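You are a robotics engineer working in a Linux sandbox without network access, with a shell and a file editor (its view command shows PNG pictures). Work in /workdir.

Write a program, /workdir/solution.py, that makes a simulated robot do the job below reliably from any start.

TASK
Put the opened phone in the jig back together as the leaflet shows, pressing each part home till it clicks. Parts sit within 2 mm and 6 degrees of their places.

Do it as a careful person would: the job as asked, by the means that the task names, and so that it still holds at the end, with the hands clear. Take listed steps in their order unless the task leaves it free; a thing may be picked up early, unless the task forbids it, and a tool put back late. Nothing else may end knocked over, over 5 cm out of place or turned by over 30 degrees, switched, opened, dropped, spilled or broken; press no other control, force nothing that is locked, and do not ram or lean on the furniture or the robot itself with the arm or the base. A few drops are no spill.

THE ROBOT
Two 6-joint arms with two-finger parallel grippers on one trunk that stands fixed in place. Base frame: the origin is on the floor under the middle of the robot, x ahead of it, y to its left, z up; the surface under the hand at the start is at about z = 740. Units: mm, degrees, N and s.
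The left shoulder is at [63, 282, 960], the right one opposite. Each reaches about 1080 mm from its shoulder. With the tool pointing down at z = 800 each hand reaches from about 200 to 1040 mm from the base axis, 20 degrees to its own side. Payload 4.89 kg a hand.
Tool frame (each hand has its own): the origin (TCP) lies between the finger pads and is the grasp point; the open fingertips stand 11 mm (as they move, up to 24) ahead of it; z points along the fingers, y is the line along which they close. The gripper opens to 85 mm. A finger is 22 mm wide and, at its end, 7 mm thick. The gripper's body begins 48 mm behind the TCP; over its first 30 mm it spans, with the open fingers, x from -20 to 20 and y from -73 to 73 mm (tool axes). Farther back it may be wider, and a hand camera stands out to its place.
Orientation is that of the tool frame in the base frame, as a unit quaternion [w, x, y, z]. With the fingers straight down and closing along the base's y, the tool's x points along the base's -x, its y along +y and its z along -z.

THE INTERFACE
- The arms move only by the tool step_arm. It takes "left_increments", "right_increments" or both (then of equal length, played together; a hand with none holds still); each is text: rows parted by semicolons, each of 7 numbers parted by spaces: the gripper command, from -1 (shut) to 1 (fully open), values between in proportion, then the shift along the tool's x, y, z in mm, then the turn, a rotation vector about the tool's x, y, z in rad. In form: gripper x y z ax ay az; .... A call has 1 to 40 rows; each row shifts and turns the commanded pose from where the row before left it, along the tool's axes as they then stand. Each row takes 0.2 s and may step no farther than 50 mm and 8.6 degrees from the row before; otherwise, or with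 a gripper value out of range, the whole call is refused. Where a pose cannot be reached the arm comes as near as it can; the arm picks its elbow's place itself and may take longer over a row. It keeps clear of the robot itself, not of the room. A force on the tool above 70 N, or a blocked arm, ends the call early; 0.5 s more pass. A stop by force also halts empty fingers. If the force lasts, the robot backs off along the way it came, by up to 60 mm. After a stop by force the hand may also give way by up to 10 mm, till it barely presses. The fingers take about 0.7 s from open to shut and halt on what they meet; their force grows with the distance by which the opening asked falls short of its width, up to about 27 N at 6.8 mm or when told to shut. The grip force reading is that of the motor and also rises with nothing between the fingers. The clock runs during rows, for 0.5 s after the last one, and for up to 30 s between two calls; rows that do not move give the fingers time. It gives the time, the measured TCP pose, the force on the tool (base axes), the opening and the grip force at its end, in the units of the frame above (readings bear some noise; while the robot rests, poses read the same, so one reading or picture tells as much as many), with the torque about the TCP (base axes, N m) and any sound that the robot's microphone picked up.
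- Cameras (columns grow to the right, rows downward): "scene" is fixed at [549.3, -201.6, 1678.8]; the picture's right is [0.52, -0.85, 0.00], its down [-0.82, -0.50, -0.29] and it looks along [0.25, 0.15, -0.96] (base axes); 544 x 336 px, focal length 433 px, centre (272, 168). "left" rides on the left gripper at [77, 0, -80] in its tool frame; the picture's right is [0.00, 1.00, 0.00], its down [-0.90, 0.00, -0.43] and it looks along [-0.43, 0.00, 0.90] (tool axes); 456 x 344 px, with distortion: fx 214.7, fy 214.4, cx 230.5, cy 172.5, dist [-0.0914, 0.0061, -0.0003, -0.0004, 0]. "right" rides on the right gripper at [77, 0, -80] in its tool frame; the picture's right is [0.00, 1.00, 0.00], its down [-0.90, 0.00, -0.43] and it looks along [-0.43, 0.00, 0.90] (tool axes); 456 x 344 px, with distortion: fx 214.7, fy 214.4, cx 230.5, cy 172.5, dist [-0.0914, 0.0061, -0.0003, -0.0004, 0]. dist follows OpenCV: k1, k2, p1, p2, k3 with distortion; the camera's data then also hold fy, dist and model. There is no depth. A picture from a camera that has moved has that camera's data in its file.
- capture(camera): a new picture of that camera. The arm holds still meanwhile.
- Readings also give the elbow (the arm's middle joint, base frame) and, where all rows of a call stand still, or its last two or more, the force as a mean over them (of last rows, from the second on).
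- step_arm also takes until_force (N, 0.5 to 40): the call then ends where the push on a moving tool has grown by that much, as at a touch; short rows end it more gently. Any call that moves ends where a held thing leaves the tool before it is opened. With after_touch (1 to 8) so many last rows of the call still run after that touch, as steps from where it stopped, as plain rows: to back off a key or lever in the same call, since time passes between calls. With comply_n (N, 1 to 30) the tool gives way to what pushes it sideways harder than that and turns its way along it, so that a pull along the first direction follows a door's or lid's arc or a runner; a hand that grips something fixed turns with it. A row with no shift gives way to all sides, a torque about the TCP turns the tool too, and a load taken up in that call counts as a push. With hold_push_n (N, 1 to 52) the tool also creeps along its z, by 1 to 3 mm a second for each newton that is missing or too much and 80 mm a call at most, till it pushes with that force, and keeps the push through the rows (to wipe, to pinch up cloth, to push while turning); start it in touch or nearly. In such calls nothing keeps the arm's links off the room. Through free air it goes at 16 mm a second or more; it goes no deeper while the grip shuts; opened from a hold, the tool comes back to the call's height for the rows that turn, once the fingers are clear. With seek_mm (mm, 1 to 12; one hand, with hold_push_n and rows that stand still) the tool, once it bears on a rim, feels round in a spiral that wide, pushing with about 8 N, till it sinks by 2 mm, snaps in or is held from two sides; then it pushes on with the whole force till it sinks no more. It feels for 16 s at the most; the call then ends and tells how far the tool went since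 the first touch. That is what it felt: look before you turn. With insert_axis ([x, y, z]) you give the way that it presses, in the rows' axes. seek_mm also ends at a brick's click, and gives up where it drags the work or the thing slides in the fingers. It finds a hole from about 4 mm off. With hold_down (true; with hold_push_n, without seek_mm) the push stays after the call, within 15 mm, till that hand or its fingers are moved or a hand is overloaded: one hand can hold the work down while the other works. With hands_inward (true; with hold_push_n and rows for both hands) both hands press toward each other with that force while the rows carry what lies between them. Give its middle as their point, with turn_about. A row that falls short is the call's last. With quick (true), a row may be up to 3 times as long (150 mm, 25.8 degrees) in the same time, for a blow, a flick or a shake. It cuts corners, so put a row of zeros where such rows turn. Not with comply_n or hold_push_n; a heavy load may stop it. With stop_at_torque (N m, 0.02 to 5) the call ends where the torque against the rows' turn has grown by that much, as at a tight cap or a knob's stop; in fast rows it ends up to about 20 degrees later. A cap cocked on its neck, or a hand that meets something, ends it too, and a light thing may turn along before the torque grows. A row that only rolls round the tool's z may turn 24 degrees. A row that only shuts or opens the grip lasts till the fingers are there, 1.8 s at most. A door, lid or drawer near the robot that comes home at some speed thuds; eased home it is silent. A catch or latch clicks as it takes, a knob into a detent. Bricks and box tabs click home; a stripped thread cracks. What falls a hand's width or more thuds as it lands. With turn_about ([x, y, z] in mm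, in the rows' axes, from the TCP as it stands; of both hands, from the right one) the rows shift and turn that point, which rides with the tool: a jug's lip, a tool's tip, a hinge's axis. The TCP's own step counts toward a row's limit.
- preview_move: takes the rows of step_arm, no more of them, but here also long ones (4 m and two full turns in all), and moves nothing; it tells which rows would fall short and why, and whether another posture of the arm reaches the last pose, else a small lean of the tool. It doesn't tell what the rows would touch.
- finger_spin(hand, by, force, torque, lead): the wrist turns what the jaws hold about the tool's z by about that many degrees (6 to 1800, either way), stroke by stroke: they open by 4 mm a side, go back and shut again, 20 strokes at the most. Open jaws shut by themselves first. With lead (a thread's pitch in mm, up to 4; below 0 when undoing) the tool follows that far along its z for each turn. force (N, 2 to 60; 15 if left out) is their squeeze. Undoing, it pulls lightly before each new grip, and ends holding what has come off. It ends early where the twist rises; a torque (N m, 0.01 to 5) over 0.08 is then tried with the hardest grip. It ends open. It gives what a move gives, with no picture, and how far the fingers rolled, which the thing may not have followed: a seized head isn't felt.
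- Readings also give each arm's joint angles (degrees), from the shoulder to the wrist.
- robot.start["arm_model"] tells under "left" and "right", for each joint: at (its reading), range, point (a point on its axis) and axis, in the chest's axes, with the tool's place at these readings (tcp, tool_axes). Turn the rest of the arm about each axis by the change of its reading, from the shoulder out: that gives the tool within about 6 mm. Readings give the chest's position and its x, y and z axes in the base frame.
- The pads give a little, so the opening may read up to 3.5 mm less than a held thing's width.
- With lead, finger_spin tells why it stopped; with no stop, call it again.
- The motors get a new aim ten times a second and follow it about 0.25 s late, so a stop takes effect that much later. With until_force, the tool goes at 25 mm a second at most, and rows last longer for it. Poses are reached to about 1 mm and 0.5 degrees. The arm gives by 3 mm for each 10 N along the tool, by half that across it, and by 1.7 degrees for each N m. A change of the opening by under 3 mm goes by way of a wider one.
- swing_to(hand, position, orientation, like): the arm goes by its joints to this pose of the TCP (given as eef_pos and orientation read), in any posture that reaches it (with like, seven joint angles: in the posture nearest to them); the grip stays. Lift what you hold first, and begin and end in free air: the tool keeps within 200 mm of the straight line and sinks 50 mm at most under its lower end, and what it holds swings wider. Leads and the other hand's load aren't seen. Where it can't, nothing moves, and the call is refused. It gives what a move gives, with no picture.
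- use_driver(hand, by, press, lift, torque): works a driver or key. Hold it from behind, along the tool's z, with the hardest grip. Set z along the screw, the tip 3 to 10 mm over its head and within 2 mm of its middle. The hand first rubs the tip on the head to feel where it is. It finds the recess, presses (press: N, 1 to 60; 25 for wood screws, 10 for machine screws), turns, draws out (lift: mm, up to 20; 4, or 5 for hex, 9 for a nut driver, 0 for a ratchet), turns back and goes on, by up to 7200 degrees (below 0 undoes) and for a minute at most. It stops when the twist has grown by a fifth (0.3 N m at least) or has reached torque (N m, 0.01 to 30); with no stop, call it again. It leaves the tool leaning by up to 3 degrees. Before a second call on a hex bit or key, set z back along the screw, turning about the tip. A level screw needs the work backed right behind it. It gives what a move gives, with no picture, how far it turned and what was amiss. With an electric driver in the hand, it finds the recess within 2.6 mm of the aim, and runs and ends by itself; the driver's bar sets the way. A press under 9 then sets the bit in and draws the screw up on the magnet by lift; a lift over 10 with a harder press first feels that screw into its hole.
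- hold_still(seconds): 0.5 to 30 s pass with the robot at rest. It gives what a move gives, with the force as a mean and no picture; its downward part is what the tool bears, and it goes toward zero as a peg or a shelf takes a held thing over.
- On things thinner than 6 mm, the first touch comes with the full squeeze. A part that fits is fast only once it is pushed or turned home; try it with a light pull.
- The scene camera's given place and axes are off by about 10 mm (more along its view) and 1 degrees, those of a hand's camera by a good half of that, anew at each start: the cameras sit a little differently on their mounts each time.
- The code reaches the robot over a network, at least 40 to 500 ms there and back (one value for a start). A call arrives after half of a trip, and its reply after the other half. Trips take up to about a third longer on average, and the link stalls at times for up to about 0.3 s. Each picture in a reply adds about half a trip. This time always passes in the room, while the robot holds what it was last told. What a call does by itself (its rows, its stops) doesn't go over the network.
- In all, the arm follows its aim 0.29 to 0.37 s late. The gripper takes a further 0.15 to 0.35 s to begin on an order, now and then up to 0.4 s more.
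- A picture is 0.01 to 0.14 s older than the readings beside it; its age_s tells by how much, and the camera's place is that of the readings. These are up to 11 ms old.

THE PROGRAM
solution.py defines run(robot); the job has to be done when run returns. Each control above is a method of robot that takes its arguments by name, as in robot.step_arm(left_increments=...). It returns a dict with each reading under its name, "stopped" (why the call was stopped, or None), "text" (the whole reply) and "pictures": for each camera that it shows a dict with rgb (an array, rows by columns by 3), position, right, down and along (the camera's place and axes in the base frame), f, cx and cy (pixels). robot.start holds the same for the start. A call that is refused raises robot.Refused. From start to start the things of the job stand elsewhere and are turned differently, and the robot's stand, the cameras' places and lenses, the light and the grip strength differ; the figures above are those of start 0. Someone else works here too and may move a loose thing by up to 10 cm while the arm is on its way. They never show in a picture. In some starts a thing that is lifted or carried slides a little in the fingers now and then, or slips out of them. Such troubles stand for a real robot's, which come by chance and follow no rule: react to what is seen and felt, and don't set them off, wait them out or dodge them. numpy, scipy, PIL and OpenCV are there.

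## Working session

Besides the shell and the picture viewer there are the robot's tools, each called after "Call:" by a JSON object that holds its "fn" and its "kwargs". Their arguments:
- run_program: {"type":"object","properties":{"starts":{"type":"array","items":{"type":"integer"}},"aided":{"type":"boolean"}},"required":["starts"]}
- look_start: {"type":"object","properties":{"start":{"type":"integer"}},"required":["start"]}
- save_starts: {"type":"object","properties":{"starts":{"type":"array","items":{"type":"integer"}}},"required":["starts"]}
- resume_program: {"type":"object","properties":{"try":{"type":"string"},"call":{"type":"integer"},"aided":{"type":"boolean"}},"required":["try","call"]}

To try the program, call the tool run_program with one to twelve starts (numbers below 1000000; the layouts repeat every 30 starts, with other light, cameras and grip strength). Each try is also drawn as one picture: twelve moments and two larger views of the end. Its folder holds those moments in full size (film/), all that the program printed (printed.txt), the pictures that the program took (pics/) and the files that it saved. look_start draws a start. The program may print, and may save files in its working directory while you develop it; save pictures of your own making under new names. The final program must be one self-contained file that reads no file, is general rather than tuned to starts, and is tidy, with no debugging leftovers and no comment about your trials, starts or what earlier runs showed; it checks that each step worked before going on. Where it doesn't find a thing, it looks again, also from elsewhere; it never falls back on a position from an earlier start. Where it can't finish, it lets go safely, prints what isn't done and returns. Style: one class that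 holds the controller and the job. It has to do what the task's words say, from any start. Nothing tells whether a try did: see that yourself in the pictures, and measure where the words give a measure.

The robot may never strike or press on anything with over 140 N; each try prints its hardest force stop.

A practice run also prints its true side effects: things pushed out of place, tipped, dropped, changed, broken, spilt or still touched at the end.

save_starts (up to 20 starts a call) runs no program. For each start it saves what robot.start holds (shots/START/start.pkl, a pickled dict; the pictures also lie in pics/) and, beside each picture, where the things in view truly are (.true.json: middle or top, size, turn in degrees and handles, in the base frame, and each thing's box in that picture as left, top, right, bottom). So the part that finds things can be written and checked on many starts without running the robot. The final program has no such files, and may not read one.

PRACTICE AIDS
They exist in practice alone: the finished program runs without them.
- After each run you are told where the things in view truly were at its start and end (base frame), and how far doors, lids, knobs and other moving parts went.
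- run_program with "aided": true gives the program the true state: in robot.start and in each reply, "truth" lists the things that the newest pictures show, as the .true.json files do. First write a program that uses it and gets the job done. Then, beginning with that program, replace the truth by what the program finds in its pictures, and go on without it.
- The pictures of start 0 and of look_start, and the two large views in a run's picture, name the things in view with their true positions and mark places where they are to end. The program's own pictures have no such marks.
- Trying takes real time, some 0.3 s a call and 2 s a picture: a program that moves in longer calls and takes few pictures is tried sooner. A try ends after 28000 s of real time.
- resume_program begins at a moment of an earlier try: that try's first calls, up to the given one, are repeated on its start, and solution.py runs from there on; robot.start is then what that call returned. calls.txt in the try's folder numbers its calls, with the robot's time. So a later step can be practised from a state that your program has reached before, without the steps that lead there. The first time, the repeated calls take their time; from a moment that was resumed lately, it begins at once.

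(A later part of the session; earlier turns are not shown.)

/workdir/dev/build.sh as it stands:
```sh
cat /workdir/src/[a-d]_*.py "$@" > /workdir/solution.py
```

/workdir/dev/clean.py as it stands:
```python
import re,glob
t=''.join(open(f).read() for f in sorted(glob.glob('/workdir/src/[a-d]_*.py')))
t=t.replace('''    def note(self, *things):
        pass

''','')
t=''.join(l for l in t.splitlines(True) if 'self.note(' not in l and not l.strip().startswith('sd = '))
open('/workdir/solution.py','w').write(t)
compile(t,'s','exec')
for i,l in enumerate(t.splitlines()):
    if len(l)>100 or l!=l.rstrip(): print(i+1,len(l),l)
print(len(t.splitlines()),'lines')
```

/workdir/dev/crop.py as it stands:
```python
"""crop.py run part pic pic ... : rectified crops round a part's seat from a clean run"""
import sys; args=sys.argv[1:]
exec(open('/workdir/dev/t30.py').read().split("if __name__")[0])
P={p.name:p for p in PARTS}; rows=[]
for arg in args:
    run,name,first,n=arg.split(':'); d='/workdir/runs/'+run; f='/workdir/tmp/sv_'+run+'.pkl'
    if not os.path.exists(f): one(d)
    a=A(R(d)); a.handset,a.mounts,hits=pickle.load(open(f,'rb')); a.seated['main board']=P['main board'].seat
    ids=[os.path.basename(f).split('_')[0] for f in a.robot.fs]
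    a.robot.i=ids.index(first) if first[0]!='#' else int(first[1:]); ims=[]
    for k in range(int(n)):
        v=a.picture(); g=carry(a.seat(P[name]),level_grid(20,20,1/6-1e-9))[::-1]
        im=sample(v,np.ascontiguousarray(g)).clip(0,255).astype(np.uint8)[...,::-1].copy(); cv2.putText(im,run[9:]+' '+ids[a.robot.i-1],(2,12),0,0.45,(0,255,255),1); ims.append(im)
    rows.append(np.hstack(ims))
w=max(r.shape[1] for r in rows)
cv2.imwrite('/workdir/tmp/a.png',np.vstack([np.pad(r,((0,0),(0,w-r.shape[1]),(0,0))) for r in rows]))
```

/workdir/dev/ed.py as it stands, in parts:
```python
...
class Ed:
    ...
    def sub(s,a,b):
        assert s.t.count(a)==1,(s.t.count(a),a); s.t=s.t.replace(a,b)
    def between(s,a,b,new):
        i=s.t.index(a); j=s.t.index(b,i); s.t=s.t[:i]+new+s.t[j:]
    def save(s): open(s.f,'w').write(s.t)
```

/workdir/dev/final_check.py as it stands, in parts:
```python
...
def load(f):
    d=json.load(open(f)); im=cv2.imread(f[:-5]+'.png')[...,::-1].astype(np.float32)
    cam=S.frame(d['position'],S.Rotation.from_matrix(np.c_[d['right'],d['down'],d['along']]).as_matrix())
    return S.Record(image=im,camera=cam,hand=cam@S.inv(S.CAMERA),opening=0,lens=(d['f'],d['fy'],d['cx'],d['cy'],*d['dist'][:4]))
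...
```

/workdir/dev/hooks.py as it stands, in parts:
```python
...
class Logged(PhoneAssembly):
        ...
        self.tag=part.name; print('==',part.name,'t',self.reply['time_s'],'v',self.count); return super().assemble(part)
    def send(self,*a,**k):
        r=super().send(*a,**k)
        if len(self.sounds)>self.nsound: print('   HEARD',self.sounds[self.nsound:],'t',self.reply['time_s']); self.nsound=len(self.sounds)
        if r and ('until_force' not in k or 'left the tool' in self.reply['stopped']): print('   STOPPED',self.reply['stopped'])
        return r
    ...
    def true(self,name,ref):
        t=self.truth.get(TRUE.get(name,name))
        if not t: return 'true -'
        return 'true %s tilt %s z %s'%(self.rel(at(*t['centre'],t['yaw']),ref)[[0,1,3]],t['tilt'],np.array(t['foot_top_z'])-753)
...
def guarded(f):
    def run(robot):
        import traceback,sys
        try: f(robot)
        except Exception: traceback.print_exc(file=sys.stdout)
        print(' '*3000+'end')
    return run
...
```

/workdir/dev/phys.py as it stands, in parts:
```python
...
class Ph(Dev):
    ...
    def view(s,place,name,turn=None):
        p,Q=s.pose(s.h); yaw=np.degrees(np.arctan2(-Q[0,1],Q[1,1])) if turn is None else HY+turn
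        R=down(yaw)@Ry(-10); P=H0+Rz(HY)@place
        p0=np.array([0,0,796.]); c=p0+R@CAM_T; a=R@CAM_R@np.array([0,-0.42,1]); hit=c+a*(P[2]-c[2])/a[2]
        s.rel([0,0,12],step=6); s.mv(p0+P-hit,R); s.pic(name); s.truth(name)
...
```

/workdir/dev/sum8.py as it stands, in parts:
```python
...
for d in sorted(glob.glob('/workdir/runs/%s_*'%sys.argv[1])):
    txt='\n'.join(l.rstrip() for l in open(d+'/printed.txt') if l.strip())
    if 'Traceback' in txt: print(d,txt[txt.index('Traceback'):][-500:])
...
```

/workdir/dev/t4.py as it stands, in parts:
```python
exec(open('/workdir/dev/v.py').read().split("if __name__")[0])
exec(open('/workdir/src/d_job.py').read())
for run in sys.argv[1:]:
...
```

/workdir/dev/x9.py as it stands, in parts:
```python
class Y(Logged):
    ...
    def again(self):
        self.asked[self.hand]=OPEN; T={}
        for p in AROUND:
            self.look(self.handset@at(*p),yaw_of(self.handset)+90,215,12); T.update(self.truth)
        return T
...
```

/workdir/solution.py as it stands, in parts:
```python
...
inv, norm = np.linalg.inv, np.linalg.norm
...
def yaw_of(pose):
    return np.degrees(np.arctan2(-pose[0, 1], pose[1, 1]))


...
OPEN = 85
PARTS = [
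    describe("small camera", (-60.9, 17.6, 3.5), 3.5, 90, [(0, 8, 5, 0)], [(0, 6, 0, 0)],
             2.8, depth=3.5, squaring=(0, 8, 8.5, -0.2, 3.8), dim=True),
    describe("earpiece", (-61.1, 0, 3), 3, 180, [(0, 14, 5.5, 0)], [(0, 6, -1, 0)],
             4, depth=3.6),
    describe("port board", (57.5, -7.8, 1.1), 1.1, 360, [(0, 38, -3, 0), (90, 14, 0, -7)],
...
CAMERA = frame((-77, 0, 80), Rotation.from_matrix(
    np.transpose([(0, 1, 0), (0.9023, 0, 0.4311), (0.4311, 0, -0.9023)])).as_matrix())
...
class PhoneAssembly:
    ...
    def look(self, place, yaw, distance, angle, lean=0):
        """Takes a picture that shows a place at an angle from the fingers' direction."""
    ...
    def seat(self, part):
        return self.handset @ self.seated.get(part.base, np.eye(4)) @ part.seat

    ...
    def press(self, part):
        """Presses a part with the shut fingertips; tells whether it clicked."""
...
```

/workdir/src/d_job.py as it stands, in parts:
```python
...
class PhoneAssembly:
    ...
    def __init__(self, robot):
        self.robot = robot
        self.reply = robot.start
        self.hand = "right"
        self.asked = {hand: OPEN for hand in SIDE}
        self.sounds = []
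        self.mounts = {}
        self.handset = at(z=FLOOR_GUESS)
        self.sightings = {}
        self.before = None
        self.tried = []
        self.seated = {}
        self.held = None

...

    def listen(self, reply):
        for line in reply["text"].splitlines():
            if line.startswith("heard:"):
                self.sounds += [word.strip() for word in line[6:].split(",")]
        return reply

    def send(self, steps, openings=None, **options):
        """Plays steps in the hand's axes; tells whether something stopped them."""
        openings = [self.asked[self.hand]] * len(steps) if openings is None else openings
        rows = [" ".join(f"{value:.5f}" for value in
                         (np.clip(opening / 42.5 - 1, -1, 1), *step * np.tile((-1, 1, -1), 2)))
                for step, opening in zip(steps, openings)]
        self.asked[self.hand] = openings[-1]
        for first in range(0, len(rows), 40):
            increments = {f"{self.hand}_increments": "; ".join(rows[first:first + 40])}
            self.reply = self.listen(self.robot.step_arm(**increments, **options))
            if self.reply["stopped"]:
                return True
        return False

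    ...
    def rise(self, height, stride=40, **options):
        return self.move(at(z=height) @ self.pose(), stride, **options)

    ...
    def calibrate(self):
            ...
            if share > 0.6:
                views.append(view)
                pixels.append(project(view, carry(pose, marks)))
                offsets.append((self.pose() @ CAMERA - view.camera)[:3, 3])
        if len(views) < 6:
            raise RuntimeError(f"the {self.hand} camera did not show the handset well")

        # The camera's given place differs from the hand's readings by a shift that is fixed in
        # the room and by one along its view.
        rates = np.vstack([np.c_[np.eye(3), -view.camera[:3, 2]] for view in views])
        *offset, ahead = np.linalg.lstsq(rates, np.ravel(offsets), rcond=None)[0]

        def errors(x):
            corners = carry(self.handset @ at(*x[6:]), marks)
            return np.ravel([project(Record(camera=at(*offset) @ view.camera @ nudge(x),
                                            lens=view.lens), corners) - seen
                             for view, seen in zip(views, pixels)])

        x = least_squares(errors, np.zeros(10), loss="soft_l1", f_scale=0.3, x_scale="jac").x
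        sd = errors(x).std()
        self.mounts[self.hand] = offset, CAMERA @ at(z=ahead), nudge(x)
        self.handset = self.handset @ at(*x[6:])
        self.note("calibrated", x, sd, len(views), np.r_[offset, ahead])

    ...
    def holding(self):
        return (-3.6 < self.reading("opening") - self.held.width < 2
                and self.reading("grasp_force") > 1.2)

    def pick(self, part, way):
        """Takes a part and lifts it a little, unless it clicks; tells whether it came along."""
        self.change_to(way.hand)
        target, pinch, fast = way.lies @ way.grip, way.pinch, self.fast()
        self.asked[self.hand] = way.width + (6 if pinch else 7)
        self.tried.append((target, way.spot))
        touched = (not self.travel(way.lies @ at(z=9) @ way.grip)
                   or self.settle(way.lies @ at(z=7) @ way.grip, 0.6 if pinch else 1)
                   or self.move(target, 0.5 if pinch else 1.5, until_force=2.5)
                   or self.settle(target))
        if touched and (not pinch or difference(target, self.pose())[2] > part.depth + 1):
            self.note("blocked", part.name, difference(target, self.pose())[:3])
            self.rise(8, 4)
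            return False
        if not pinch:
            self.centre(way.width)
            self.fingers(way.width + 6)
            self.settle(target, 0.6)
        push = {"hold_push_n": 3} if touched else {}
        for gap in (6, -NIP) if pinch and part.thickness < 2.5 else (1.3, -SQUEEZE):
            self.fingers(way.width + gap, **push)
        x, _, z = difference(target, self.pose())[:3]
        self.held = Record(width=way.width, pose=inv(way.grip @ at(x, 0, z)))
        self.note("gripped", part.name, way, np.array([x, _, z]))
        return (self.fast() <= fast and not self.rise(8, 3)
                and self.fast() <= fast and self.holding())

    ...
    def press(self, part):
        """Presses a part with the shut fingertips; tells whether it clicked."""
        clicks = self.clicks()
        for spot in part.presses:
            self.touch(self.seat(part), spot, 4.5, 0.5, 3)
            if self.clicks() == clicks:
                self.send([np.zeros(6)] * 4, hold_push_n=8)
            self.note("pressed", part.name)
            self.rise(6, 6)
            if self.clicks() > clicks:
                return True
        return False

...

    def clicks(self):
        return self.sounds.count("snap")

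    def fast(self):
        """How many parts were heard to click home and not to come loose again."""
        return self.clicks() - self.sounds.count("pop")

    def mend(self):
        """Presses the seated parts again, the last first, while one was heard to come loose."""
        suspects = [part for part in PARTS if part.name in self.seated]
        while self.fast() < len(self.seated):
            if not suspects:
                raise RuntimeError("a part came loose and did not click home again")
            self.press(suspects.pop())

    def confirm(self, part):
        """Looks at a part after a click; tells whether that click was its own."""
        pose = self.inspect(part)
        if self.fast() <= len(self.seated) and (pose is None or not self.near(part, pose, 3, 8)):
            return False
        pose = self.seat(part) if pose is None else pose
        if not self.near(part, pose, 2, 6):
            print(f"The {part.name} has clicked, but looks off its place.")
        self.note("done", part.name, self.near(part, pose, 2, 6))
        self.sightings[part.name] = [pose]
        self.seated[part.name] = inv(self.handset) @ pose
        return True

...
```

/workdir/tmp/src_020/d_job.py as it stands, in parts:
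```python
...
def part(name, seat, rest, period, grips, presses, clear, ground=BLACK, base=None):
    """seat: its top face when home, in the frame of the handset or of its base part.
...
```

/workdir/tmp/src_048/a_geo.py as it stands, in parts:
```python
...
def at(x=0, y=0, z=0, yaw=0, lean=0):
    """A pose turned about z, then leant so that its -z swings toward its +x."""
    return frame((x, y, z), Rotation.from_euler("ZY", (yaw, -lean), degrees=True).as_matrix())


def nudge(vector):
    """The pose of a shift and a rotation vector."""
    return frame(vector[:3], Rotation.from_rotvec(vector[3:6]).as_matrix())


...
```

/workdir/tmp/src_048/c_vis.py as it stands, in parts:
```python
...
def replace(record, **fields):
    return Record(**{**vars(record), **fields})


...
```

```bash
cd /workdir; cat > tmp/e.py <<'EOF'
import sys; sys.path.insert(0,'/workdir/dev')
from ed import Ed
e=Ed('src/d_job.py')
e.sub('''        # the room and by one along its view.
        rates = np.vstack([np.c_[np.eye(3), -view.camera[:3, 2]] for view in views])
        *offset, ahead = np.linalg.lstsq(rates, np.ravel(offsets), rcond=None)[0]
''','''        # the room and by one that turns with the hand.
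        rates = np.vstack([np.c_[np.eye(3), -view.camera[:3, :3]] for view in views])
        offset, shift = np.split(np.linalg.lstsq(rates, np.ravel(offsets), rcond=None)[0], 2)
''')
e.sub("CAMERA @ at(z=ahead), nudge(x)","CAMERA @ at(*shift), nudge(x)")
e.sub("np.r_[offset, ahead]","np.r_[offset, shift]")
e.save()
EOF
python3 tmp/e.py; head -1 runs/051_start123/printed.txt; cat tmp/t30.txt; echo; grep -h "HEARD" runs/0*/printed.txt | sed 's/ t .*//' | sort | uniq -c | sort -rn; grep -B4 -A4 "'pop'" runs/0*/printed.txt | cut -c1-190 | sed 's/printed.txt//; s/runs\///' | head -90
```

```text
calibrated right [-3.21  2.84 -3.87] [-0.46  0.14 -0.05] sd 0.15 8 [-0.26 -1.04  0.11  0.1 ] handset [-0.01 -0.31  0.24 -0.04] t 39.8
048_start114 048_start115 048_start116 048_start117 048_start118 048_start119 048_start120 048_start121 048_start122 048_start123 048_start124 048_start125 
   1324    HEARD ['snap']
     39    HEARD ['pop']
      3    HEARD ['snap', 'snap', 'snap', 'snap', 'snap']
      2    HEARD ['thud']
      1    HEARD ['snap', 'snap']
022_start11/-  measured m0.63 q0.86 tilt 0 g2 [-38.8  103.99   6.41  -1.26] true [-0.37  0.41  0.39] tilt 0 z [3. 8.]
022_start11/-  gripped right 68 yaw 134 lean 0 [0.25 0.35 0.34] op 67.8 13.5 true [-0.19 -0.51  0.16] tilt 0 z [3. 8.]
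022_start11/-  INJECT [0.  0.  0.  2.7]
022_start11/-  over [-1.89  2.01  5.39  0.01] low 8.5 op 67.8/13.6 true [-0.88  0.1   0.45] tilt 0 z [ 8. 14.]
022_start11/:   HEARD ['pop'] t 971.5
022_start11/-  releasing [-0.24  0.39  1.99 -0.1 ] low 5.1 op 67.8/13.9 f [0.7, -1.4, 0.9]
022_start11/-  inspected m0.63 q0.88 [-0.73  0.26  2.18] true [-0.74 -0.14  2.14] tilt 0 z [4. 9.]
022_start11/-   HEARD ['snap'] t 988.1
022_start11/-  pressed [ 0.18 -0.49] low 7.3 op 0.1/13.9 f [-1.8, -1.5, 8.4]
--
022_start6/-== back cover t 1010.6 v 136
022_start6/-  measured m0.63 q0.96 tilt 0 g2 [ -8.31 110.46   6.75   3.55] true [-0.43  0.53 -0.34] tilt 0 z [3. 8.]
022_start6/-  gripped right 68 yaw -41 lean 0 [-0.09  0.32  0.12] op 67.8 18.5 true [-0.36  0.33 -0.53] tilt 0 z [3. 8.]
022_start6/-  INJECT [ 0.   0.   0.  -2.7]
022_start6/:   HEARD ['pop'] t 1039.4
022_start6/-  LOST at [ 0.18  0.46 32.79 -2.8 ] 67.8 18.8
022_start6/-      true [ 0.1   0.67 -2.79] tilt 1 z [15. 23.]
022_start6/:   HEARD ['pop'] t 1043.1
022_start6/-  survey 1 1 t 1048.0
022_start6/-  measured m0.45 q0.93 tilt 6 g2 [ 0.65  0.61 15.99 -2.83] true [ 0.09 -0.64  0.06] tilt 6 z [ 5. 25.]
022_start6/-  measured m0.45 q0.90 tilt 6 g2 [ 0.64  0.39 16.03 -2.9 ] true [ 0.08 -0.42  0.16] tilt 6 z [ 5. 25.]
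022_start6/-  inspected m0.46 q0.54 [-0.14 -0.65 -4.65] true [ 0.81 -0.03 -2.79] tilt 6 z [ 5. 25.]
--
022_start7/-  slid [-1.07 -0.49] low 5.9 op 0.0/20.7 f [-1.0, 0.1, 2.0]
022_start7/-  inspected m0.44 q0.93 [0.37 0.23 2.84] true [0.55 0.43 3.07] tilt 1 z [3. 8.]
022_start7/-   HEARD ['snap'] t 784.2
022_start7/-  pressed [-0.37 -1.2 ] low 5.3 op 0.0/18.1 f [-0.6, -0.5, 0.7]
022_start7/:   HEARD ['pop'] t 785.3
022_start7/-  inspected m0.39 q0.99 [ 0.25 -0.35  0.18] true [-0.15 -0.28  0.07] tilt 0 z [2. 6.]
022_start7/-  done camera cover True
022_start7/-== loudspeaker t 789.9 v 82
022_start7/-  measured m0.77 q0.98 tilt 1 g0 [182.89  45.21   1.44   0.64] true [-0.05  0.03 -0.58] tilt 0 z [-2.  2.]
--
024_start27/-  measured m0.49 q0.86 tilt 15 g0 [-206.43    9.5    -0.87  -16.32] true [ 0.49 -0.38  0.32] tilt 15 z [-8.  3.]
024_start27/-  gripped right 61.4 yaw 118 lean 20 [-0.09  0.03  0.03] op 61.4 21.3 true [ 0.18 -0.3  -0.13] tilt 14 z [-8.  4.]
024_start27/-  LOST at [-54.9    0.34  31.86 179.95] 61.4 21.0
024_start27/-      true [-51.79  -0.09  -0.02] tilt 2 z [11. 16.]
024_start27/:   HEARD ['pop'] t 1598.0
024_start27/-  survey 1 1 t 1605.3
024_start27/-  measured m0.40 q0.88 tilt 21 g5 [-51.23   0.31  10.4    0.2 ] true [ 0.22 -0.51  0.2 ] tilt 21 z [ 0. 18.]
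024_start27/-  measured m0.40 q0.92 tilt 21 g5 [-51.23   0.27  10.64   0.15] true [ 0.13 -0.48  0.13] tilt 21 z [ 0. 18.]
024_start27/-  gripped right 61.4 yaw -45 lean 20 [ 0.15 -0.2   0.59] op 61.1 21.4 true [ 0.15 -0.37  0.14] tilt 21 z [ 0. 18.]
--
024_start27/-  releasing [-0.26  0.31  3.48  0.06] low 3.9 op 43.7/20.0 f [0.0, -0.6, -0.7]
024_start27/-  inspected m0.67 q0.98 [-0.5   0.23  0.25] true [-0.38 -0.25 -0.02] tilt 0 z [1. 6.]
024_start27/-   HEARD ['snap'] t 2268.3
024_start27/-  pressed [-1.09  1.17] low 5.6 op 0.0/27.5 f [-2.5, 0.0, 9.7]
024_start27/:   HEARD ['pop'] t 2269.6
024_start27/-  inspected m0.71 q1.00 [-0.87  0.68  0.12] true [-1.09  0.46 -0.02] tilt 0 z [1. 6.]
024_start27/-  done battery True
024_start27/-   HEARD ['snap'] t 2281.3
024_start27/-  pressed [0.68 0.67] low 5.4 op 0.0/27.2 f [-1.9, -1.1, 6.7]
024_start27/:   HEARD ['pop'] t 2282.6
024_start27/-  pressed [-1.13  1.34] low 2.7 op 0.0/29.4 f [-1.8, 0.2, 7.6]
024_start27/-  pressed [ 0.64 14.84] low 1.0 op 0.0/26.9 f [-1.1, -0.6, 8.0]
024_start27/-  pressed [  2.32 -14.72] low 2.7 op 0.0/26.4 f [-2.5, -1.8, 7.6]
024_start27/-  pressed [-0.39 -0.34] low 5.0 op 0.0/27.0 f [-1.7, -0.4, 9.1]
--
024_start8/-  pressed [-0.34 -0.51] low 5.8 op 0.0/21.1 f [-1.1, -1.4, 8.0]
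024_start8/-  pressed [-1.42 15.39] low 6.2 op 0.0/20.7 f [-2.5, -1.5, 8.5]
024_start8/-   HEARD ['snap'] t 1419.2
024_start8/-  pressed [ -0.45 -15.79] low 5.4 op 0.0/20.8 f [-2.2, -0.9, 8.4]
024_start8/:   HEARD ['pop'] t 1420.3
024_start8/-  inspected m0.51 q0.97 [ 0.19  0.2  -0.16] true [ 0.44 -0.02  0.1 ] tilt 0 z [3. 7.]
024_start8/-  done camera cover True
024_start8/-   HEARD ['snap'] t 1434.8
024_start8/-  pressed [-0.97 -0.16] low 5.7 op 0.0/21.4 f [-2.8, -1.0, 8.5]
024_start8/:   HEARD ['pop'] t 1436.0
024_start8/-  pressed [ 0.06 -0.22] low 1.7 op 0.0/20.5 f [-2.9, -0.7, 7.9]
024_start8/-   HEARD ['snap'] t 1454.1
024_start8/-  pressed [1.17 0.37] low 6.0 op 0.0/20.8 f [-2.4, -1.4, 8.4]
024_start8/:   HEARD ['pop'] t 1455.2
024_start8/-  pressed [-0.8  -0.04] low 3.1 op 0.0/21.3 f [-2.0, -1.6, 8.9]
024_start8/-   HEARD ['snap'] t 1476.8
024_start8/-  pressed [0.09 0.83] low 5.5 op 0.0/20.6 f [-1.8, -1.3, 8.5]
024_start8/:   HEARD ['pop'] t 1477.9
024_start8/-  pressed [-22.86   0.91] low 2.8 op 0.0/20.8 f [-2.0, -1.2, 6.6]
024_start8/-  pressed [-19.41  12.02] low 2.8 op 0.0/20.9 f [0.9, 1.2, 7.9]
024_start8/-  pressed [-1.34 -2.85] low 1.3 op 0.0/21.6 f [-1.5, -1.0, 7.5]
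024_start8/-  pressed [-2.39  0.86] low 2.2 op 0.0/22.1 f [-1.9, -0.6, 7.5]
024_start8/-  pressed [-1.03 -7.69] low 0.5 op 0.0/21.0 f [-2.3, -0.8, 8.1]
024_start8/-   HEARD ['snap'] t 1540.4
024_start8/-  pressed [ 5.54 -0.41] low 5.8 op 0.0/21.3 f [-2.9, -1.8, 8.2]
024_start8/:   HEARD ['pop'] t 1541.5
024_start8/-  pressed [5.59 0.94] low 5.9 op 0.0/21.2 f [-1.7, -1.5, 8.1]
024_start8/-  GAVE UP a part came loose and did not click home again
024_start8/-== loudspeaker t 1551.4 v 273
024_start8/-  measured m0.77 q0.99 tilt 0 g0 [164.93  35.56   1.17 -10.15] true [ 0.74 -0.54  0.24] tilt 0 z [-2.  2.]
--
024_start8/-  releasing [-0.31  0.16  1.3   0.07] low 4.0 op 67.9/14.1 f [1.1, -0.4, -0.5]
```

```bash
cd /workdir; sed -n '/== small can/,/== loud/p' runs/022_start7/printed.txt | cut -c1-170; python3 - <<'EOF'
import pickle,numpy as np
np.set_printoptions(precision=5,suppress=True)
h,m,_=pickle.load(open('tmp/sv_048_start123.pkl','rb'))
off=np.array([-0.26,-1.04,0.15]); h=h.copy(); h[:3,3]+=off
open('dev/x19.py','w').write(f'''
class X(Logged):
    def show(self):
        self.asked[self.hand]=OPEN
        self.look(self.handset@at(-35),yaw_of(self.handset)+90,128,4,-4)
        for p in PARTS[:10]: print('    ',p.name,self.true(p.name,self.handset@p.seat if not p.base else self.seat(p)))
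    def setup(self):
        print([l for l in self.robot.start['text'].splitlines() if not l.startswith(('left','chest'))])
        self.handset=np.array({h.tolist()}); self.mounts['right']=np.array({off.tolist()}),CAMERA,np.array({m['right'][2].tolist()})
        for p in PARTS[:10]:
            self.seated[p.name]=inv(self.handset)@self.seat(p); self.sounds.append('snap'); self.nsound+=1
''')
EOF
cat > dev/x20.py <<'EOF'

def go(robot):
    j=X(robot); j.setup(); j.show()
    j.press(PARTS[9]); j.show()
    j.press(PARTS[7]); j.show()
run=guarded(go)
EOF
sh dev/build.sh dev/hooks.py dev/x19.py dev/x20.py; sed -i "s/print(' '\*3000+'end')/print('\\\\n'*3000)/" dev/hooks.py solution.py; tail -8 dev/hooks.py
```

```text
== small can t 451.8 v 48
  measured m0.68 q1.00 tilt 2 g4 [-184.09  -45.42    0.61    1.95] true [-0.68 -0.22  0.08] tilt 0 z [-2.  1.]
  gripped right 13 yaw 47 lean 0 [-0.17 -0.32 -0.44] op 12.9 15.7 true [ 0.33 -0.1  -0.29] tilt 2 z [-2.  1.]
  INJECT [2.2 1.9 0.  0. ]
  over [-0.22 -0.09  9.69 -0.09] low 8.7 op 12.9/16.3 true [-0.44 -0.06  0.35] tilt 1 z [11. 13.]
  releasing [ 0.11 -0.23  3.79 -0.09] low 2.8 op 12.9/15.8 f [-0.2, -0.4, -0.3]
  inspected m0.62 q0.86 [ 1.88  1.97 -0.15] true [ 1.55  1.75 -0.74] tilt 7 z [1. 6.]
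  sliding [-1.13  2.21] low 4.1 op 0.0/18.3 f [0.6, -0.2, 1.3]
   HEARD ['snap'] t 507.3
  slid [-2.99  0.11] low 3.4 op 0.0/22.5 f [-0.2, 0.1, 0.4]
  inspected m0.64 q1.00 [-0.25 -0.15 -0.46] true [-0.6  -0.35 -0.74] tilt 0 z [1. 4.]
  inspected m0.68 q1.00 [-0.15 -0.08 -0.34] true [-0.6  -0.35 -0.74] tilt 0 z [1. 4.]
  done small can True
== large can t 512.7 v 55
  measured m0.69 q1.00 tilt 1 g4 [-180.21 -107.51    1.01    1.62] true [-0.25 -0.38  0.43] tilt 0 z [-2.  1.]
  gripped right 22 yaw 47 lean 0 [-0.1   0.4  -0.44] op 21.9 15.3 true [ 0.09 -0.51 -0.13] tilt 1 z [-2.  1.]
  INJECT [ 0  0  0 -9]
  over [-0.17  0.   10.24  0.09] low 9.3 op 21.9/16.0 true [ 0.56 -0.75  0.17] tilt 1 z [11. 14.]
  releasing [-0.25  0.06  4.64  0.09] low 3.7 op 21.9/16.3 f [-3.1, -2.1, 11.5]
  inspected m0.67 q1.00 [ 0.44 -0.84 -8.78] true [ 0.27 -0.8  -8.74] tilt 0 z [2. 5.]
  sliding [ 0.41 -0.52] low 4.3 op 0.2/17.7 f [0.7, -0.3, 1.0]
   HEARD ['snap'] t 574.4
  slid [0.5 0.4] low 3.1 op 0.2/18.6 f [-0.4, -0.3, 1.3]
  inspected m0.68 q1.00 [-0.05 -0.35 -5.54] true [ 0.27 -0.8  -5.74] tilt 0 z [1. 4.]
  inspected m0.67 q1.00 [-0.18 -0.45 -5.52] true [ 0.27 -0.8  -5.74] tilt 0 z [1. 4.]
  done large can True
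== large camera t 581.7 v 62
  measured m0.68 q0.95 tilt 1 g0 [-252.5    82.09    3.91    1.51] true [-0.29 -0.56  0.55] tilt 0 z [0. 4.]
  gripped right 11 yaw 47 lean 0 [ 0.09 -0.01 -0.18] op 10.9 15.7 true [ 0.66 -0.18 90.44] tilt 0 z [0. 4.]
  INJECT [-1.6  2.   0.   0. ]
  over [-0.61 -0.23  8.81  0.21] low 9.7 op 10.9/15.2 true [-0.3   0.22 90.05] tilt 0 z [10. 15.]
  releasing [-0.04  0.04  3.11  0.21] low 4.0 op 10.9/15.5 f [0.2, 0.2, -0.2]
  inspected m0.72 q0.96 [-1.09  2.11  0.18] true [-1.14  1.97 90.26] tilt 0 z [2. 7.]
  sliding [-0.7   2.67] low 6.3 op 0.0/18.1 f [0.1, -0.2, 0.9]
   HEARD ['snap'] t 641.4
  slid [ 1.3  -0.54] low 5.2 op 0.0/18.3 f [0.7, 1.0, 1.8]
  inspected m0.66 q0.95 [-0.15 -0.49  0.4 ] true [ 0.24 -0.88 90.26] tilt 0 z [1. 6.]
  inspected m0.64 q0.95 [-0.3  -0.42  0.32] true [ 0.24 -0.88 90.26] tilt 0 z [1. 6.]
  done large camera True
== sim card t 648.7 v 69
  measured m0.80 q1.00 tilt 2 g2 [244.47 127.43   0.55  -0.09] true [-0.2  -0.83  0.18] tilt 0 z [0. 1.]
  gripped right 22 yaw 45 lean 22 [-0.38  0.27 -0.19] op 21.9 15.9 true [ 0.77  0.16 -0.13] tilt 2 z [0. 1.]
  INJECT [ 0.1 -2.8  0.   0. ]
  over [ 0.74  0.5  12.8   0.41] low 9.0 op 21.9/15.8 true [ 0.01  0.22 -0.15] tilt 2 z [14. 16.]
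  releasing [-0.36  0.36  8.3  -0.06] low 4.5 op 21.9/15.6 f [0.7, 1.0, -0.3]
  inspected m0.76 q0.75 [-0.62 -0.1  -0.35] true [-0.53 -0.61  0.26] tilt 0 z [3. 4.]
   HEARD ['snap'] t 701.7
  pressed [-0.1   0.09] low 2.4 op 0.0/18.2 f [0.5, -0.1, 0.4]
  inspected m0.77 q0.49 [-1.02 -0.25  0.17] true [-0.53 -0.61  0.26] tilt 0 z [2. 3.]
  done sim card True
== camera cover t 707.4 v 75
  measured m0.57 q0.90 tilt 0 g2 [-256.08   15.94    0.59    1.79] true [-0.14 -0.19  0.27] tilt 0 z [-3.  1.]
  gripped right 30 yaw 47 lean 0 [ 0.43 -0.57  0.28] op 29.9 13.4 true [-0.59 -0.02 -0.03] tilt 0 z [-3.  1.]
  INJECT [0.  0.  0.  5.9]
  over [-2.96 -0.09  8.15  0.24] low 9.7 op 29.9/13.6 true [-0.04  0.11 -0.03] tilt 1 z [10. 14.]
  touched [0.02 0.05 2.44 0.24] low 4.0 op 29.9/13.3 f [0.7, -0.7, -0.6]
  releasing [-0.12  0.17  3.35  0.24] low 4.9 op 29.9/13.5 f [0.7, 0.1, -0.4]
  inspected m0.44 q0.83 [0.   0.61 5.78] true [0.55 0.43 6.07] tilt 1 z [3. 8.]
  sliding [-1.14  0.  ] low 6.4 op 0.0/20.8 f [0.3, 0.2, 0.5]
  slid [-1.07 -0.49] low 5.9 op 0.0/20.7 f [-1.0, 0.1, 2.0]
  inspected m0.44 q0.93 [0.37 0.23 2.84] true [0.55 0.43 3.07] tilt 1 z [3. 8.]
   HEARD ['snap'] t 784.2
  pressed [-0.37 -1.2 ] low 5.3 op 0.0/18.1 f [-0.6, -0.5, 0.7]
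   HEARD ['pop'] t 785.3
  inspected m0.39 q0.99 [ 0.25 -0.35  0.18] true [-0.15 -0.28  0.07] tilt 0 z [2. 6.]
  done camera cover True
== loudspeaker t 789.9 v 82
def guarded(f):
    def run(robot):
        import traceback,sys
        try: f(robot)
        except Exception: traceback.print_exc(file=sys.stdout)
        print('\n'*3000)
    return run
run=guarded(lambda robot:Logged(robot).run())
```

Call:
{"fn": "resume_program", "kwargs": {"try": "048_start123", "call": 549, "aided": true}}

```text
start 123: the program ran to its end; ended at 987 s after 31 calls; force stops 0; side effects: none; picture: runs/053_start123/film.png
truly, at the start (base frame, mm): earpiece middle [640.0, 119.0, 755.0], turned -38.0 degrees; small camera middle [669.0, 164.0, 755.0], turned -38.0 degrees; green port board middle [907.0, -208.0, 755.0], turned -32.0 degrees; blue main board middle [528.0, 83.0, 754.0], turned 52.0 degrees; large shield can middle [563.0, 14.0, 753.0], turned -38.0 degrees; small shield can middle [599.0, 64.0, 753.0], turned -38.0 degrees; large camera middle [629.0, 206.0, 755.0], turned -38.0 degrees; sim card middle [952.0, -140.0, 753.0], turned -32.0 degrees; grey camera cover middle [583.0, 158.0, 752.0], turned -38.0 degrees; black loudspeaker middle [856.0, -176.0, 753.0], turned -32.0 degrees; orange-tipped battery middle [837.0, -263.0, 756.0], turned 148.0 degrees; teal back cover middle [789.0, 63.0, 758.0], turned -38.0 degrees; open handset middle [742.0, -50.0, 754.0], turned -45.0 degrees; blue parts rest middle [882.0, -191.0, 746.0], turned -32.0 degrees; blue parts rest middle [585.0, 114.0, 746.0], turned -38.0 degrees; charger board middle [967.0, -313.0, 757.0], turned -45.0 degrees
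truly, at the end (base frame, mm): coin motor middle [798.0, -75.0, 755.0], turned -125.0 degrees; green port board middle [778.0, -96.0, 755.0], turned -45.0 degrees; blue main board middle [739.0, -46.0, 754.0], turned -45.0 degrees; large shield can middle [738.0, -22.0, 755.0], turned -44.0 degrees; small shield can middle [698.0, -31.0, 755.0], turned -42.0 degrees; large camera middle [711.0, -18.0, 756.0], turned 45.0 degrees; sim card middle [716.0, -44.0, 755.0], turned -44.0 degrees; grey camera cover middle [706.0, -13.0, 757.0], turned -45.0 degrees; black loudspeaker middle [856.0, -176.0, 753.0], turned -32.0 degrees; orange-tipped battery middle [837.0, -263.0, 756.0], turned 148.0 degrees; teal back cover middle [789.0, 63.0, 758.0], turned -38.0 degrees; blue parts rest middle [789.0, 63.0, 749.0], turned -38.0 degrees; open handset middle [743.0, -50.0, 754.0], turned -45.0 degrees; blue parts rest middle [585.0, 114.0, 746.0], turned -38.0 degrees; phone leaflet middle [981.0, 127.0, 873.0], turned -45.0 degrees; blue parts rest middle [882.0, -191.0, 746.0], turned -32.0 degrees
```

```bash
cd /workdir; grep -v '^ *$' runs/053_start123/printed.txt | cut -c1-700; python3 dev/crop.py "048_start123:camera cover:598:2"; python3 - <<'EOF'
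import pickle,glob
f=sorted(glob.glob('/workdir/runs/053_start123/v*.pkl'))[0]
d=pickle.load(open(f,'rb'))
for k,t in d['truth'].items():
    if 'cover' in k or 'can' in k: print(t)
EOF
```

```text
['time_s: 929.4', 'right_eef_pos: [705.9, -13.6, 789.1]', 'right_orientation: [0.001, 0.384, 0.924, 0.0]', 'right_ft_force: [0.8, 0.1, -0.4]', 'right_moment: [-0.06, -0.02, 0.03]', 'right_opening: 0.2', 'right_grasp_force: 31.2', 'right_joint angles: [22.1, 48.8, 0.0, 73.4, 122.2, 90.1, 67.2]', 'right_elbow: [353.4, -292.8, 1237.6]', "right joints allow a turn about the tool's z of: [100.0, -240.0]"]
     small camera true -
     earpiece true -
     port board true [-0.47 -0.21  0.11] tilt 0 z [0. 4.]
     coin motor true [ -0.63  -0.32 -79.89] tilt 0 z [0. 3.]
     main board true [-1.08  0.36  0.11] tilt 0 z [0. 3.]
     small can true [-0.43  0.8   3.11] tilt 0 z [1. 4.]
     large can true [-0.78 -0.02  1.11] tilt 0 z [1. 4.]
     large camera true [-0.57 -0.43 90.11] tilt 0 z [1. 6.]
     sim card true [-0.41  0.88  1.11] tilt 0 z [2. 3.]
     camera cover true [0.02 0.37 0.11] tilt 0 z [2. 6.]
  pressed [-2.18  1.43] low 4.8 op 0.1/34.0 f [-1.3, -1.5, 7.5]
  pressed [ 0.41 16.49] low 5.3 op 0.1/33.7 f [-1.8, -0.9, 8.0]
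  pressed [ -1.29 -16.96] low 5.1 op 0.1/34.1 f [-2.0, -1.4, 8.3]
     small camera true -
     earpiece true -
     port board true [0.23 0.5  0.11] tilt 0 z [0. 4.]
     coin motor true [  0.07   0.39 -79.89] tilt 0 z [0. 3.]
     main board true [0.34 0.36 0.11] tilt 0 z [0. 3.]
     small can true [0.27 0.1  3.11] tilt 0 z [1. 4.]
     large can true [-0.07  0.69  1.11] tilt 0 z [1. 4.]
     large camera true [ 0.14  0.28 90.11] tilt 0 z [1. 6.]
     sim card true [0.29 1.58 1.11] tilt 0 z [2. 3.]
     camera cover true [0.02 0.37 0.11] tilt 0 z [2. 6.]
  pressed [0.49 0.64] low 4.9 op 0.2/33.8 f [-1.7, 2.5, 7.9]
     small camera true -
     earpiece true -
     port board true [0.23 0.5  0.11] tilt 0 z [0. 4.]
     coin motor true [  0.07   0.39 -79.89] tilt 0 z [0. 3.]
     main board true [0.34 0.36 0.11] tilt 0 z [0. 3.]
     small can true [0.27 0.1  3.11] tilt 0 z [1. 4.]
     large can true [-0.07  0.69  1.11] tilt 0 z [1. 4.]
     large camera true [ 0.14  0.28 90.11] tilt 0 z [1. 6.]
     sim card true [-0.41  0.88  1.11] tilt 0 z [2. 3.]
     camera cover true [0.02 0.37 0.11] tilt 0 z [2. 6.]
{'name': 'large shield can', 'centre': [737.0, -22.0, 755.0], 'size': [22.0, 18.0, 2.0], 'yaw': -44.0, 'tilt': 0, 'foot_top_z': [754.0, 757.0]}
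{'name': 'small shield can', 'centre': [698.0, -30.0, 755.0], 'size': [13.0, 11.0, 2.0], 'yaw': -42.0, 'tilt': 0, 'foot_top_z': [754.0, 757.0]}
{'name': 'grey camera cover', 'centre': [706.0, -13.0, 757.0], 'size': [30.0, 61.0, 4.0], 'yaw': -45.0, 'tilt': 0, 'foot_top_z': [755.0, 759.0]}
{'name': 'teal back cover', 'centre': [789.0, 63.0, 758.0], 'size': [140.0, 68.0, 5.0], 'yaw': -38.0, 'tilt': 0, 'foot_top_z': [756.0, 761.0]}
```

```bash
cd /workdir; cat > solution.py <<'EOF'
def run(robot):
    print([l for l in robot.start['text'].splitlines() if not l.startswith(('left','chest'))], [k for k in robot.start])
EOF
grep -l "'snap', 'snap'" runs/0*/printed.txt; grep -B3 -A2 "\['snap', 'snap'\]" runs/0*/printed.txt | cut -c1-200
```

```text
runs/022_start7/printed.txt
runs/043_start112/printed.txt
runs/044_start112/printed.txt
runs/046_start112/printed.txt
runs/022_start7/printed.txt-  sliding [-3.04 -1.09] low 9.1 op 0.0/17.7 f [0.4, -0.1, 0.7]
runs/022_start7/printed.txt-  slid [-1.63  2.16] low 8.0 op 0.0/18.3 f [-0.6, -0.5, 2.0]
runs/022_start7/printed.txt-  inspected m0.67 q0.77 [-0.02  0.36 -0.32] true [ 0.28 -0.03  0.01] tilt 0 z [4. 9.]
runs/022_start7/printed.txt:   HEARD ['snap', 'snap'] t 1278.1
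runs/022_start7/printed.txt-  pressed [-0.78  0.04] low 7.2 op 0.0/22.2 f [-0.3, 0.4, -0.7]
runs/022_start7/printed.txt-  inspected m0.67 q0.99 [-0.02  0.27 -0.31] true [ 0.28 -0.03  0.01] tilt 0 z [3. 8.]
```

Call:
{"fn": "resume_program", "kwargs": {"try": "048_start123", "call": 548}}

```text
start 123: the program ran to its end; ended at 928 s after 0 calls; force stops 0; side effects: none; picture: runs/054_start123/film.png
truly, at the start (base frame, mm): earpiece middle [640.0, 119.0, 755.0], turned -38.0 degrees; small camera middle [669.0, 164.0, 755.0], turned -38.0 degrees; green port board middle [907.0, -208.0, 755.0], turned -32.0 degrees; blue main board middle [528.0, 83.0, 754.0], turned 52.0 degrees; large shield can middle [563.0, 14.0, 753.0], turned -38.0 degrees; small shield can middle [599.0, 64.0, 753.0], turned -38.0 degrees; large camera middle [629.0, 206.0, 755.0], turned -38.0 degrees; sim card middle [952.0, -140.0, 753.0], turned -32.0 degrees; grey camera cover middle [583.0, 158.0, 752.0], turned -38.0 degrees; black loudspeaker middle [856.0, -176.0, 753.0], turned -32.0 degrees; orange-tipped battery middle [837.0, -263.0, 756.0], turned 148.0 degrees; teal back cover middle [789.0, 63.0, 758.0], turned -38.0 degrees; open handset middle [742.0, -50.0, 754.0], turned -45.0 degrees; blue parts rest middle [882.0, -191.0, 746.0], turned -32.0 degrees; blue parts rest middle [585.0, 114.0, 746.0], turned -38.0 degrees; charger board middle [967.0, -313.0, 757.0], turned -45.0 degrees
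truly, at the end (base frame, mm): green port board middle [777.0, -96.0, 755.0], turned -45.0 degrees; blue main board middle [738.0, -45.0, 754.0], turned -45.0 degrees; large shield can middle [737.0, -22.0, 755.0], turned -44.0 degrees; small shield can middle [698.0, -30.0, 755.0], turned -42.0 degrees; large camera middle [710.0, -18.0, 756.0], turned 45.0 degrees; sim card middle [716.0, -44.0, 755.0], turned -44.0 degrees; grey camera cover middle [706.0, -13.0, 757.0], turned -45.0 degrees; black loudspeaker middle [856.0, -176.0, 753.0], turned -32.0 degrees; orange-tipped battery middle [837.0, -263.0, 756.0], turned 148.0 degrees; teal back cover middle [789.0, 63.0, 758.0], turned -38.0 degrees; open handset middle [742.0, -49.0, 754.0], turned -45.0 degrees; blue parts rest middle [789.0, 63.0, 749.0], turned -38.0 degrees; blue parts rest middle [585.0, 114.0, 746.0], turned -38.0 degrees; blue parts rest middle [882.0, -191.0, 746.0], turned -32.0 degrees; phone leaflet middle [981.0, 127.0, 873.0], turned -45.0 degrees; charger board middle [967.0, -313.0, 757.0], turned -45.0 degrees
['time_s: 928.1', 'right_eef_pos: [706.1, -13.4, 782.7]', 'right_orientation: [0.001, 0.384, 0.924, 0.0]', 'right_ft_force: [-1.4, -0.5, 0.9]', 'right_mean force: [0.31, -0.25, 0.43]', 'right_moment: [0.0, -0.03, 0.0]', 'right_opening: 0.0', 'right_grasp_force: 31.6', 'right_joint angles: [22.1, 49.3, 0.0, 73.5, 122.8, 90.1, 67.2]', 'right_elbow: [354.6, -292.2, 1238.1]', "right joints allow a turn about the tool's z of: [100.0, -240.0]", 'heard: pop, snap'] ['stopped', 'text', 'time_s', 'left_eef_pos', 'left_orientation', 'left_ft_force', 'left_mean force', 'left_moment', 'left_opening', 'left_grasp_force', 'left_joint angles', 'left_elbow', 'right_eef_pos', 'right_orientation',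 'right_ft_force', 'right_mean force', 'right_moment', 'right_opening', 'right_grasp_force', 'right_joint angles', 'right_elbow', "right joints allow a turn about the tool's z of", 'chest position', 'chest axes', 'heard', 'pictures', 'arm_model']
```

```bash
cd /workdir; cat > tmp/e.py <<'EOF'
import sys; sys.path.insert(0,'/workdir/dev')
from ed import Ed
e=Ed('src/d_job.py')
e.sub("        self.sounds = []\n","        self.clicks = self.fast = self.doubt = 0\n")
e.between("    def listen(self, reply):","    def send(",'''    def listen(self, reply):
        """Counts the clicks, and the parts that are fast: clicked home and not popped out again.

        Where one call brings both sounds, either may have come once more than is told. The
        worse is assumed, and the count may then be short by the doubt.
        """
        for line in reply["text"].splitlines():
            if line.startswith("heard:"):
                words = [word.strip() for word in line[6:].split(",")]
                both = "snap" in words and "pop" in words
                self.clicks += words.count("snap")
                self.fast += words.count("snap") - words.count("pop") - both
                self.doubt += 2 * both
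        return reply

''')
e.between("    def clicks(self):","    def confirm(",'''    def mend(self):
        """Presses the seated parts again, the last first, while one may have come loose."""
        suspects = [part for part in PARTS if part.name in self.seated]
        while suspects and self.fast < len(self.seated):
            self.press(suspects.pop())
        if self.fast + self.doubt < len(self.seated):
            raise RuntimeError("a part came loose and did not click home again")
        self.fast, self.doubt = len(self.seated), 0

''')
e.t=e.t.replace("self.clicks()","self.clicks").replace("self.fast()","self.fast")
e.sub('''        return (self.fast <= fast and not self.rise(8, 3)
                and self.fast <= fast and self.holding())''','''        return self.fast <= fast and not self.rise(8, 3) and self.fast <= fast and self.holding()''')
e.save()
h=Ed('dev/hooks.py')
h.sub("""        if len(self.sounds)>self.nsound: print('   HEARD',self.sounds[self.nsound:],'t',self.reply['time_s']); self.nsound=len(self.sounds)
""","")
h.sub("    def send(self,*a,**k):","""    def listen(self,r):
        if r.get('heard'): print('   HEARD',repr(r['heard']),'t',r.get('time_s'))
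        return super().listen(r)
    def send(self,*a,**k):""")
h.save()
x=Ed('dev/x19.py'); x.sub("self.sounds.append('snap'); self.nsound+=1","self.fast+=1"); x.t=x.t.replace("        for p in PARTS[:10]:\n","        for p in PARTS[:9]:\n"); x.save()
EOF
python3 tmp/e.py; python3 dev/clean.py; grep -n "sounds" solution.py; cat > dev/x20.py <<'EOF'

def go(robot):
    j=X(robot); j.setup(); j.listen(robot.start); j.asked['right']=0; j.rise(6,6)
    print(j.clicks,j.fast,j.doubt,j.confirm(PARTS[9])); j.mend(); print(j.clicks,j.fast,j.doubt); j.show()
run=guarded(go)
EOF
sh dev/build.sh dev/hooks.py dev/x19.py dev/x20.py; ls tmp/extra_048*
```

```text
1281 lines
576:        Where one call brings both sounds, either may have come once more than is told. The
tmp/extra_048_start114_0.png
tmp/extra_048_start114_11.png
tmp/extra_048_start115_11.png
tmp/extra_048_start115_4.png
tmp/extra_048_start116_0.png
tmp/extra_048_start116_11.png
tmp/extra_048_start118_0.png
tmp/extra_048_start118_9.png
tmp/extra_048_start119_0.png
tmp/extra_048_start120_0.png
tmp/extra_048_start120_10.png
tmp/extra_048_start120_2.png
tmp/extra_048_start121_0.png
tmp/extra_048_start122_0.png
tmp/extra_048_start123_0.png
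tmp/extra_048_start123_5.png
tmp/extra_048_start123_8.png
tmp/extra_048_start124_0.png
tmp/extra_048_start125_0.png
tmp/extra_048_start125_1.png
tmp/extra_048_start125_2.png
tmp/extra_048_start125_3.png
```

Call:
{"fn": "resume_program", "kwargs": {"try": "048_start123", "call": 548, "aided": true}}

```text
start 123: the program ran to its end; ended at 1103 s after 103 calls; force stops 0; side effects: none; picture: runs/055_start123/film.png
truly, at the start (base frame, mm): earpiece middle [640.0, 119.0, 755.0], turned -38.0 degrees; small camera middle [669.0, 164.0, 755.0], turned -38.0 degrees; green port board middle [907.0, -208.0, 755.0], turned -32.0 degrees; blue main board middle [528.0, 83.0, 754.0], turned 52.0 degrees; large shield can middle [563.0, 14.0, 753.0], turned -38.0 degrees; small shield can middle [599.0, 64.0, 753.0], turned -38.0 degrees; large camera middle [629.0, 206.0, 755.0], turned -38.0 degrees; sim card middle [952.0, -140.0, 753.0], turned -32.0 degrees; grey camera cover middle [583.0, 158.0, 752.0], turned -38.0 degrees; black loudspeaker middle [856.0, -176.0, 753.0], turned -32.0 degrees; orange-tipped battery middle [837.0, -263.0, 756.0], turned 148.0 degrees; teal back cover middle [789.0, 63.0, 758.0], turned -38.0 degrees; open handset middle [742.0, -50.0, 754.0], turned -45.0 degrees; blue parts rest middle [882.0, -191.0, 746.0], turned -32.0 degrees; blue parts rest middle [585.0, 114.0, 746.0], turned -38.0 degrees; charger board middle [967.0, -313.0, 757.0], turned -45.0 degrees
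truly, at the end (base frame, mm): coin motor middle [797.0, -75.0, 755.0], turned -125.0 degrees; green port board middle [777.0, -96.0, 755.0], turned -45.0 degrees; blue main board middle [738.0, -46.0, 754.0], turned -45.0 degrees; large shield can middle [737.0, -22.0, 755.0], turned -44.0 degrees; large camera middle [710.0, -18.0, 756.0], turned 45.0 degrees; sim card middle [716.0, -44.0, 755.0], turned -44.0 degrees; grey camera cover middle [705.0, -13.0, 757.0], turned -45.0 degrees; black loudspeaker middle [856.0, -176.0, 753.0], turned -32.0 degrees; orange-tipped battery middle [837.0, -263.0, 756.0], turned 148.0 degrees; teal back cover middle [789.0, 63.0, 758.0], turned -38.0 degrees; blue parts rest middle [789.0, 63.0, 749.0], turned -38.0 degrees; open handset middle [742.0, -50.0, 754.0], turned -45.0 degrees; blue parts rest middle [585.0, 114.0, 746.0], turned -38.0 degrees; phone leaflet middle [981.0, 127.0, 873.0], turned -45.0 degrees; blue parts rest middle [882.0, -191.0, 746.0], turned -32.0 degrees; charger board middle [967.0, -313.0, 757.0], turned -45.0 degrees
```

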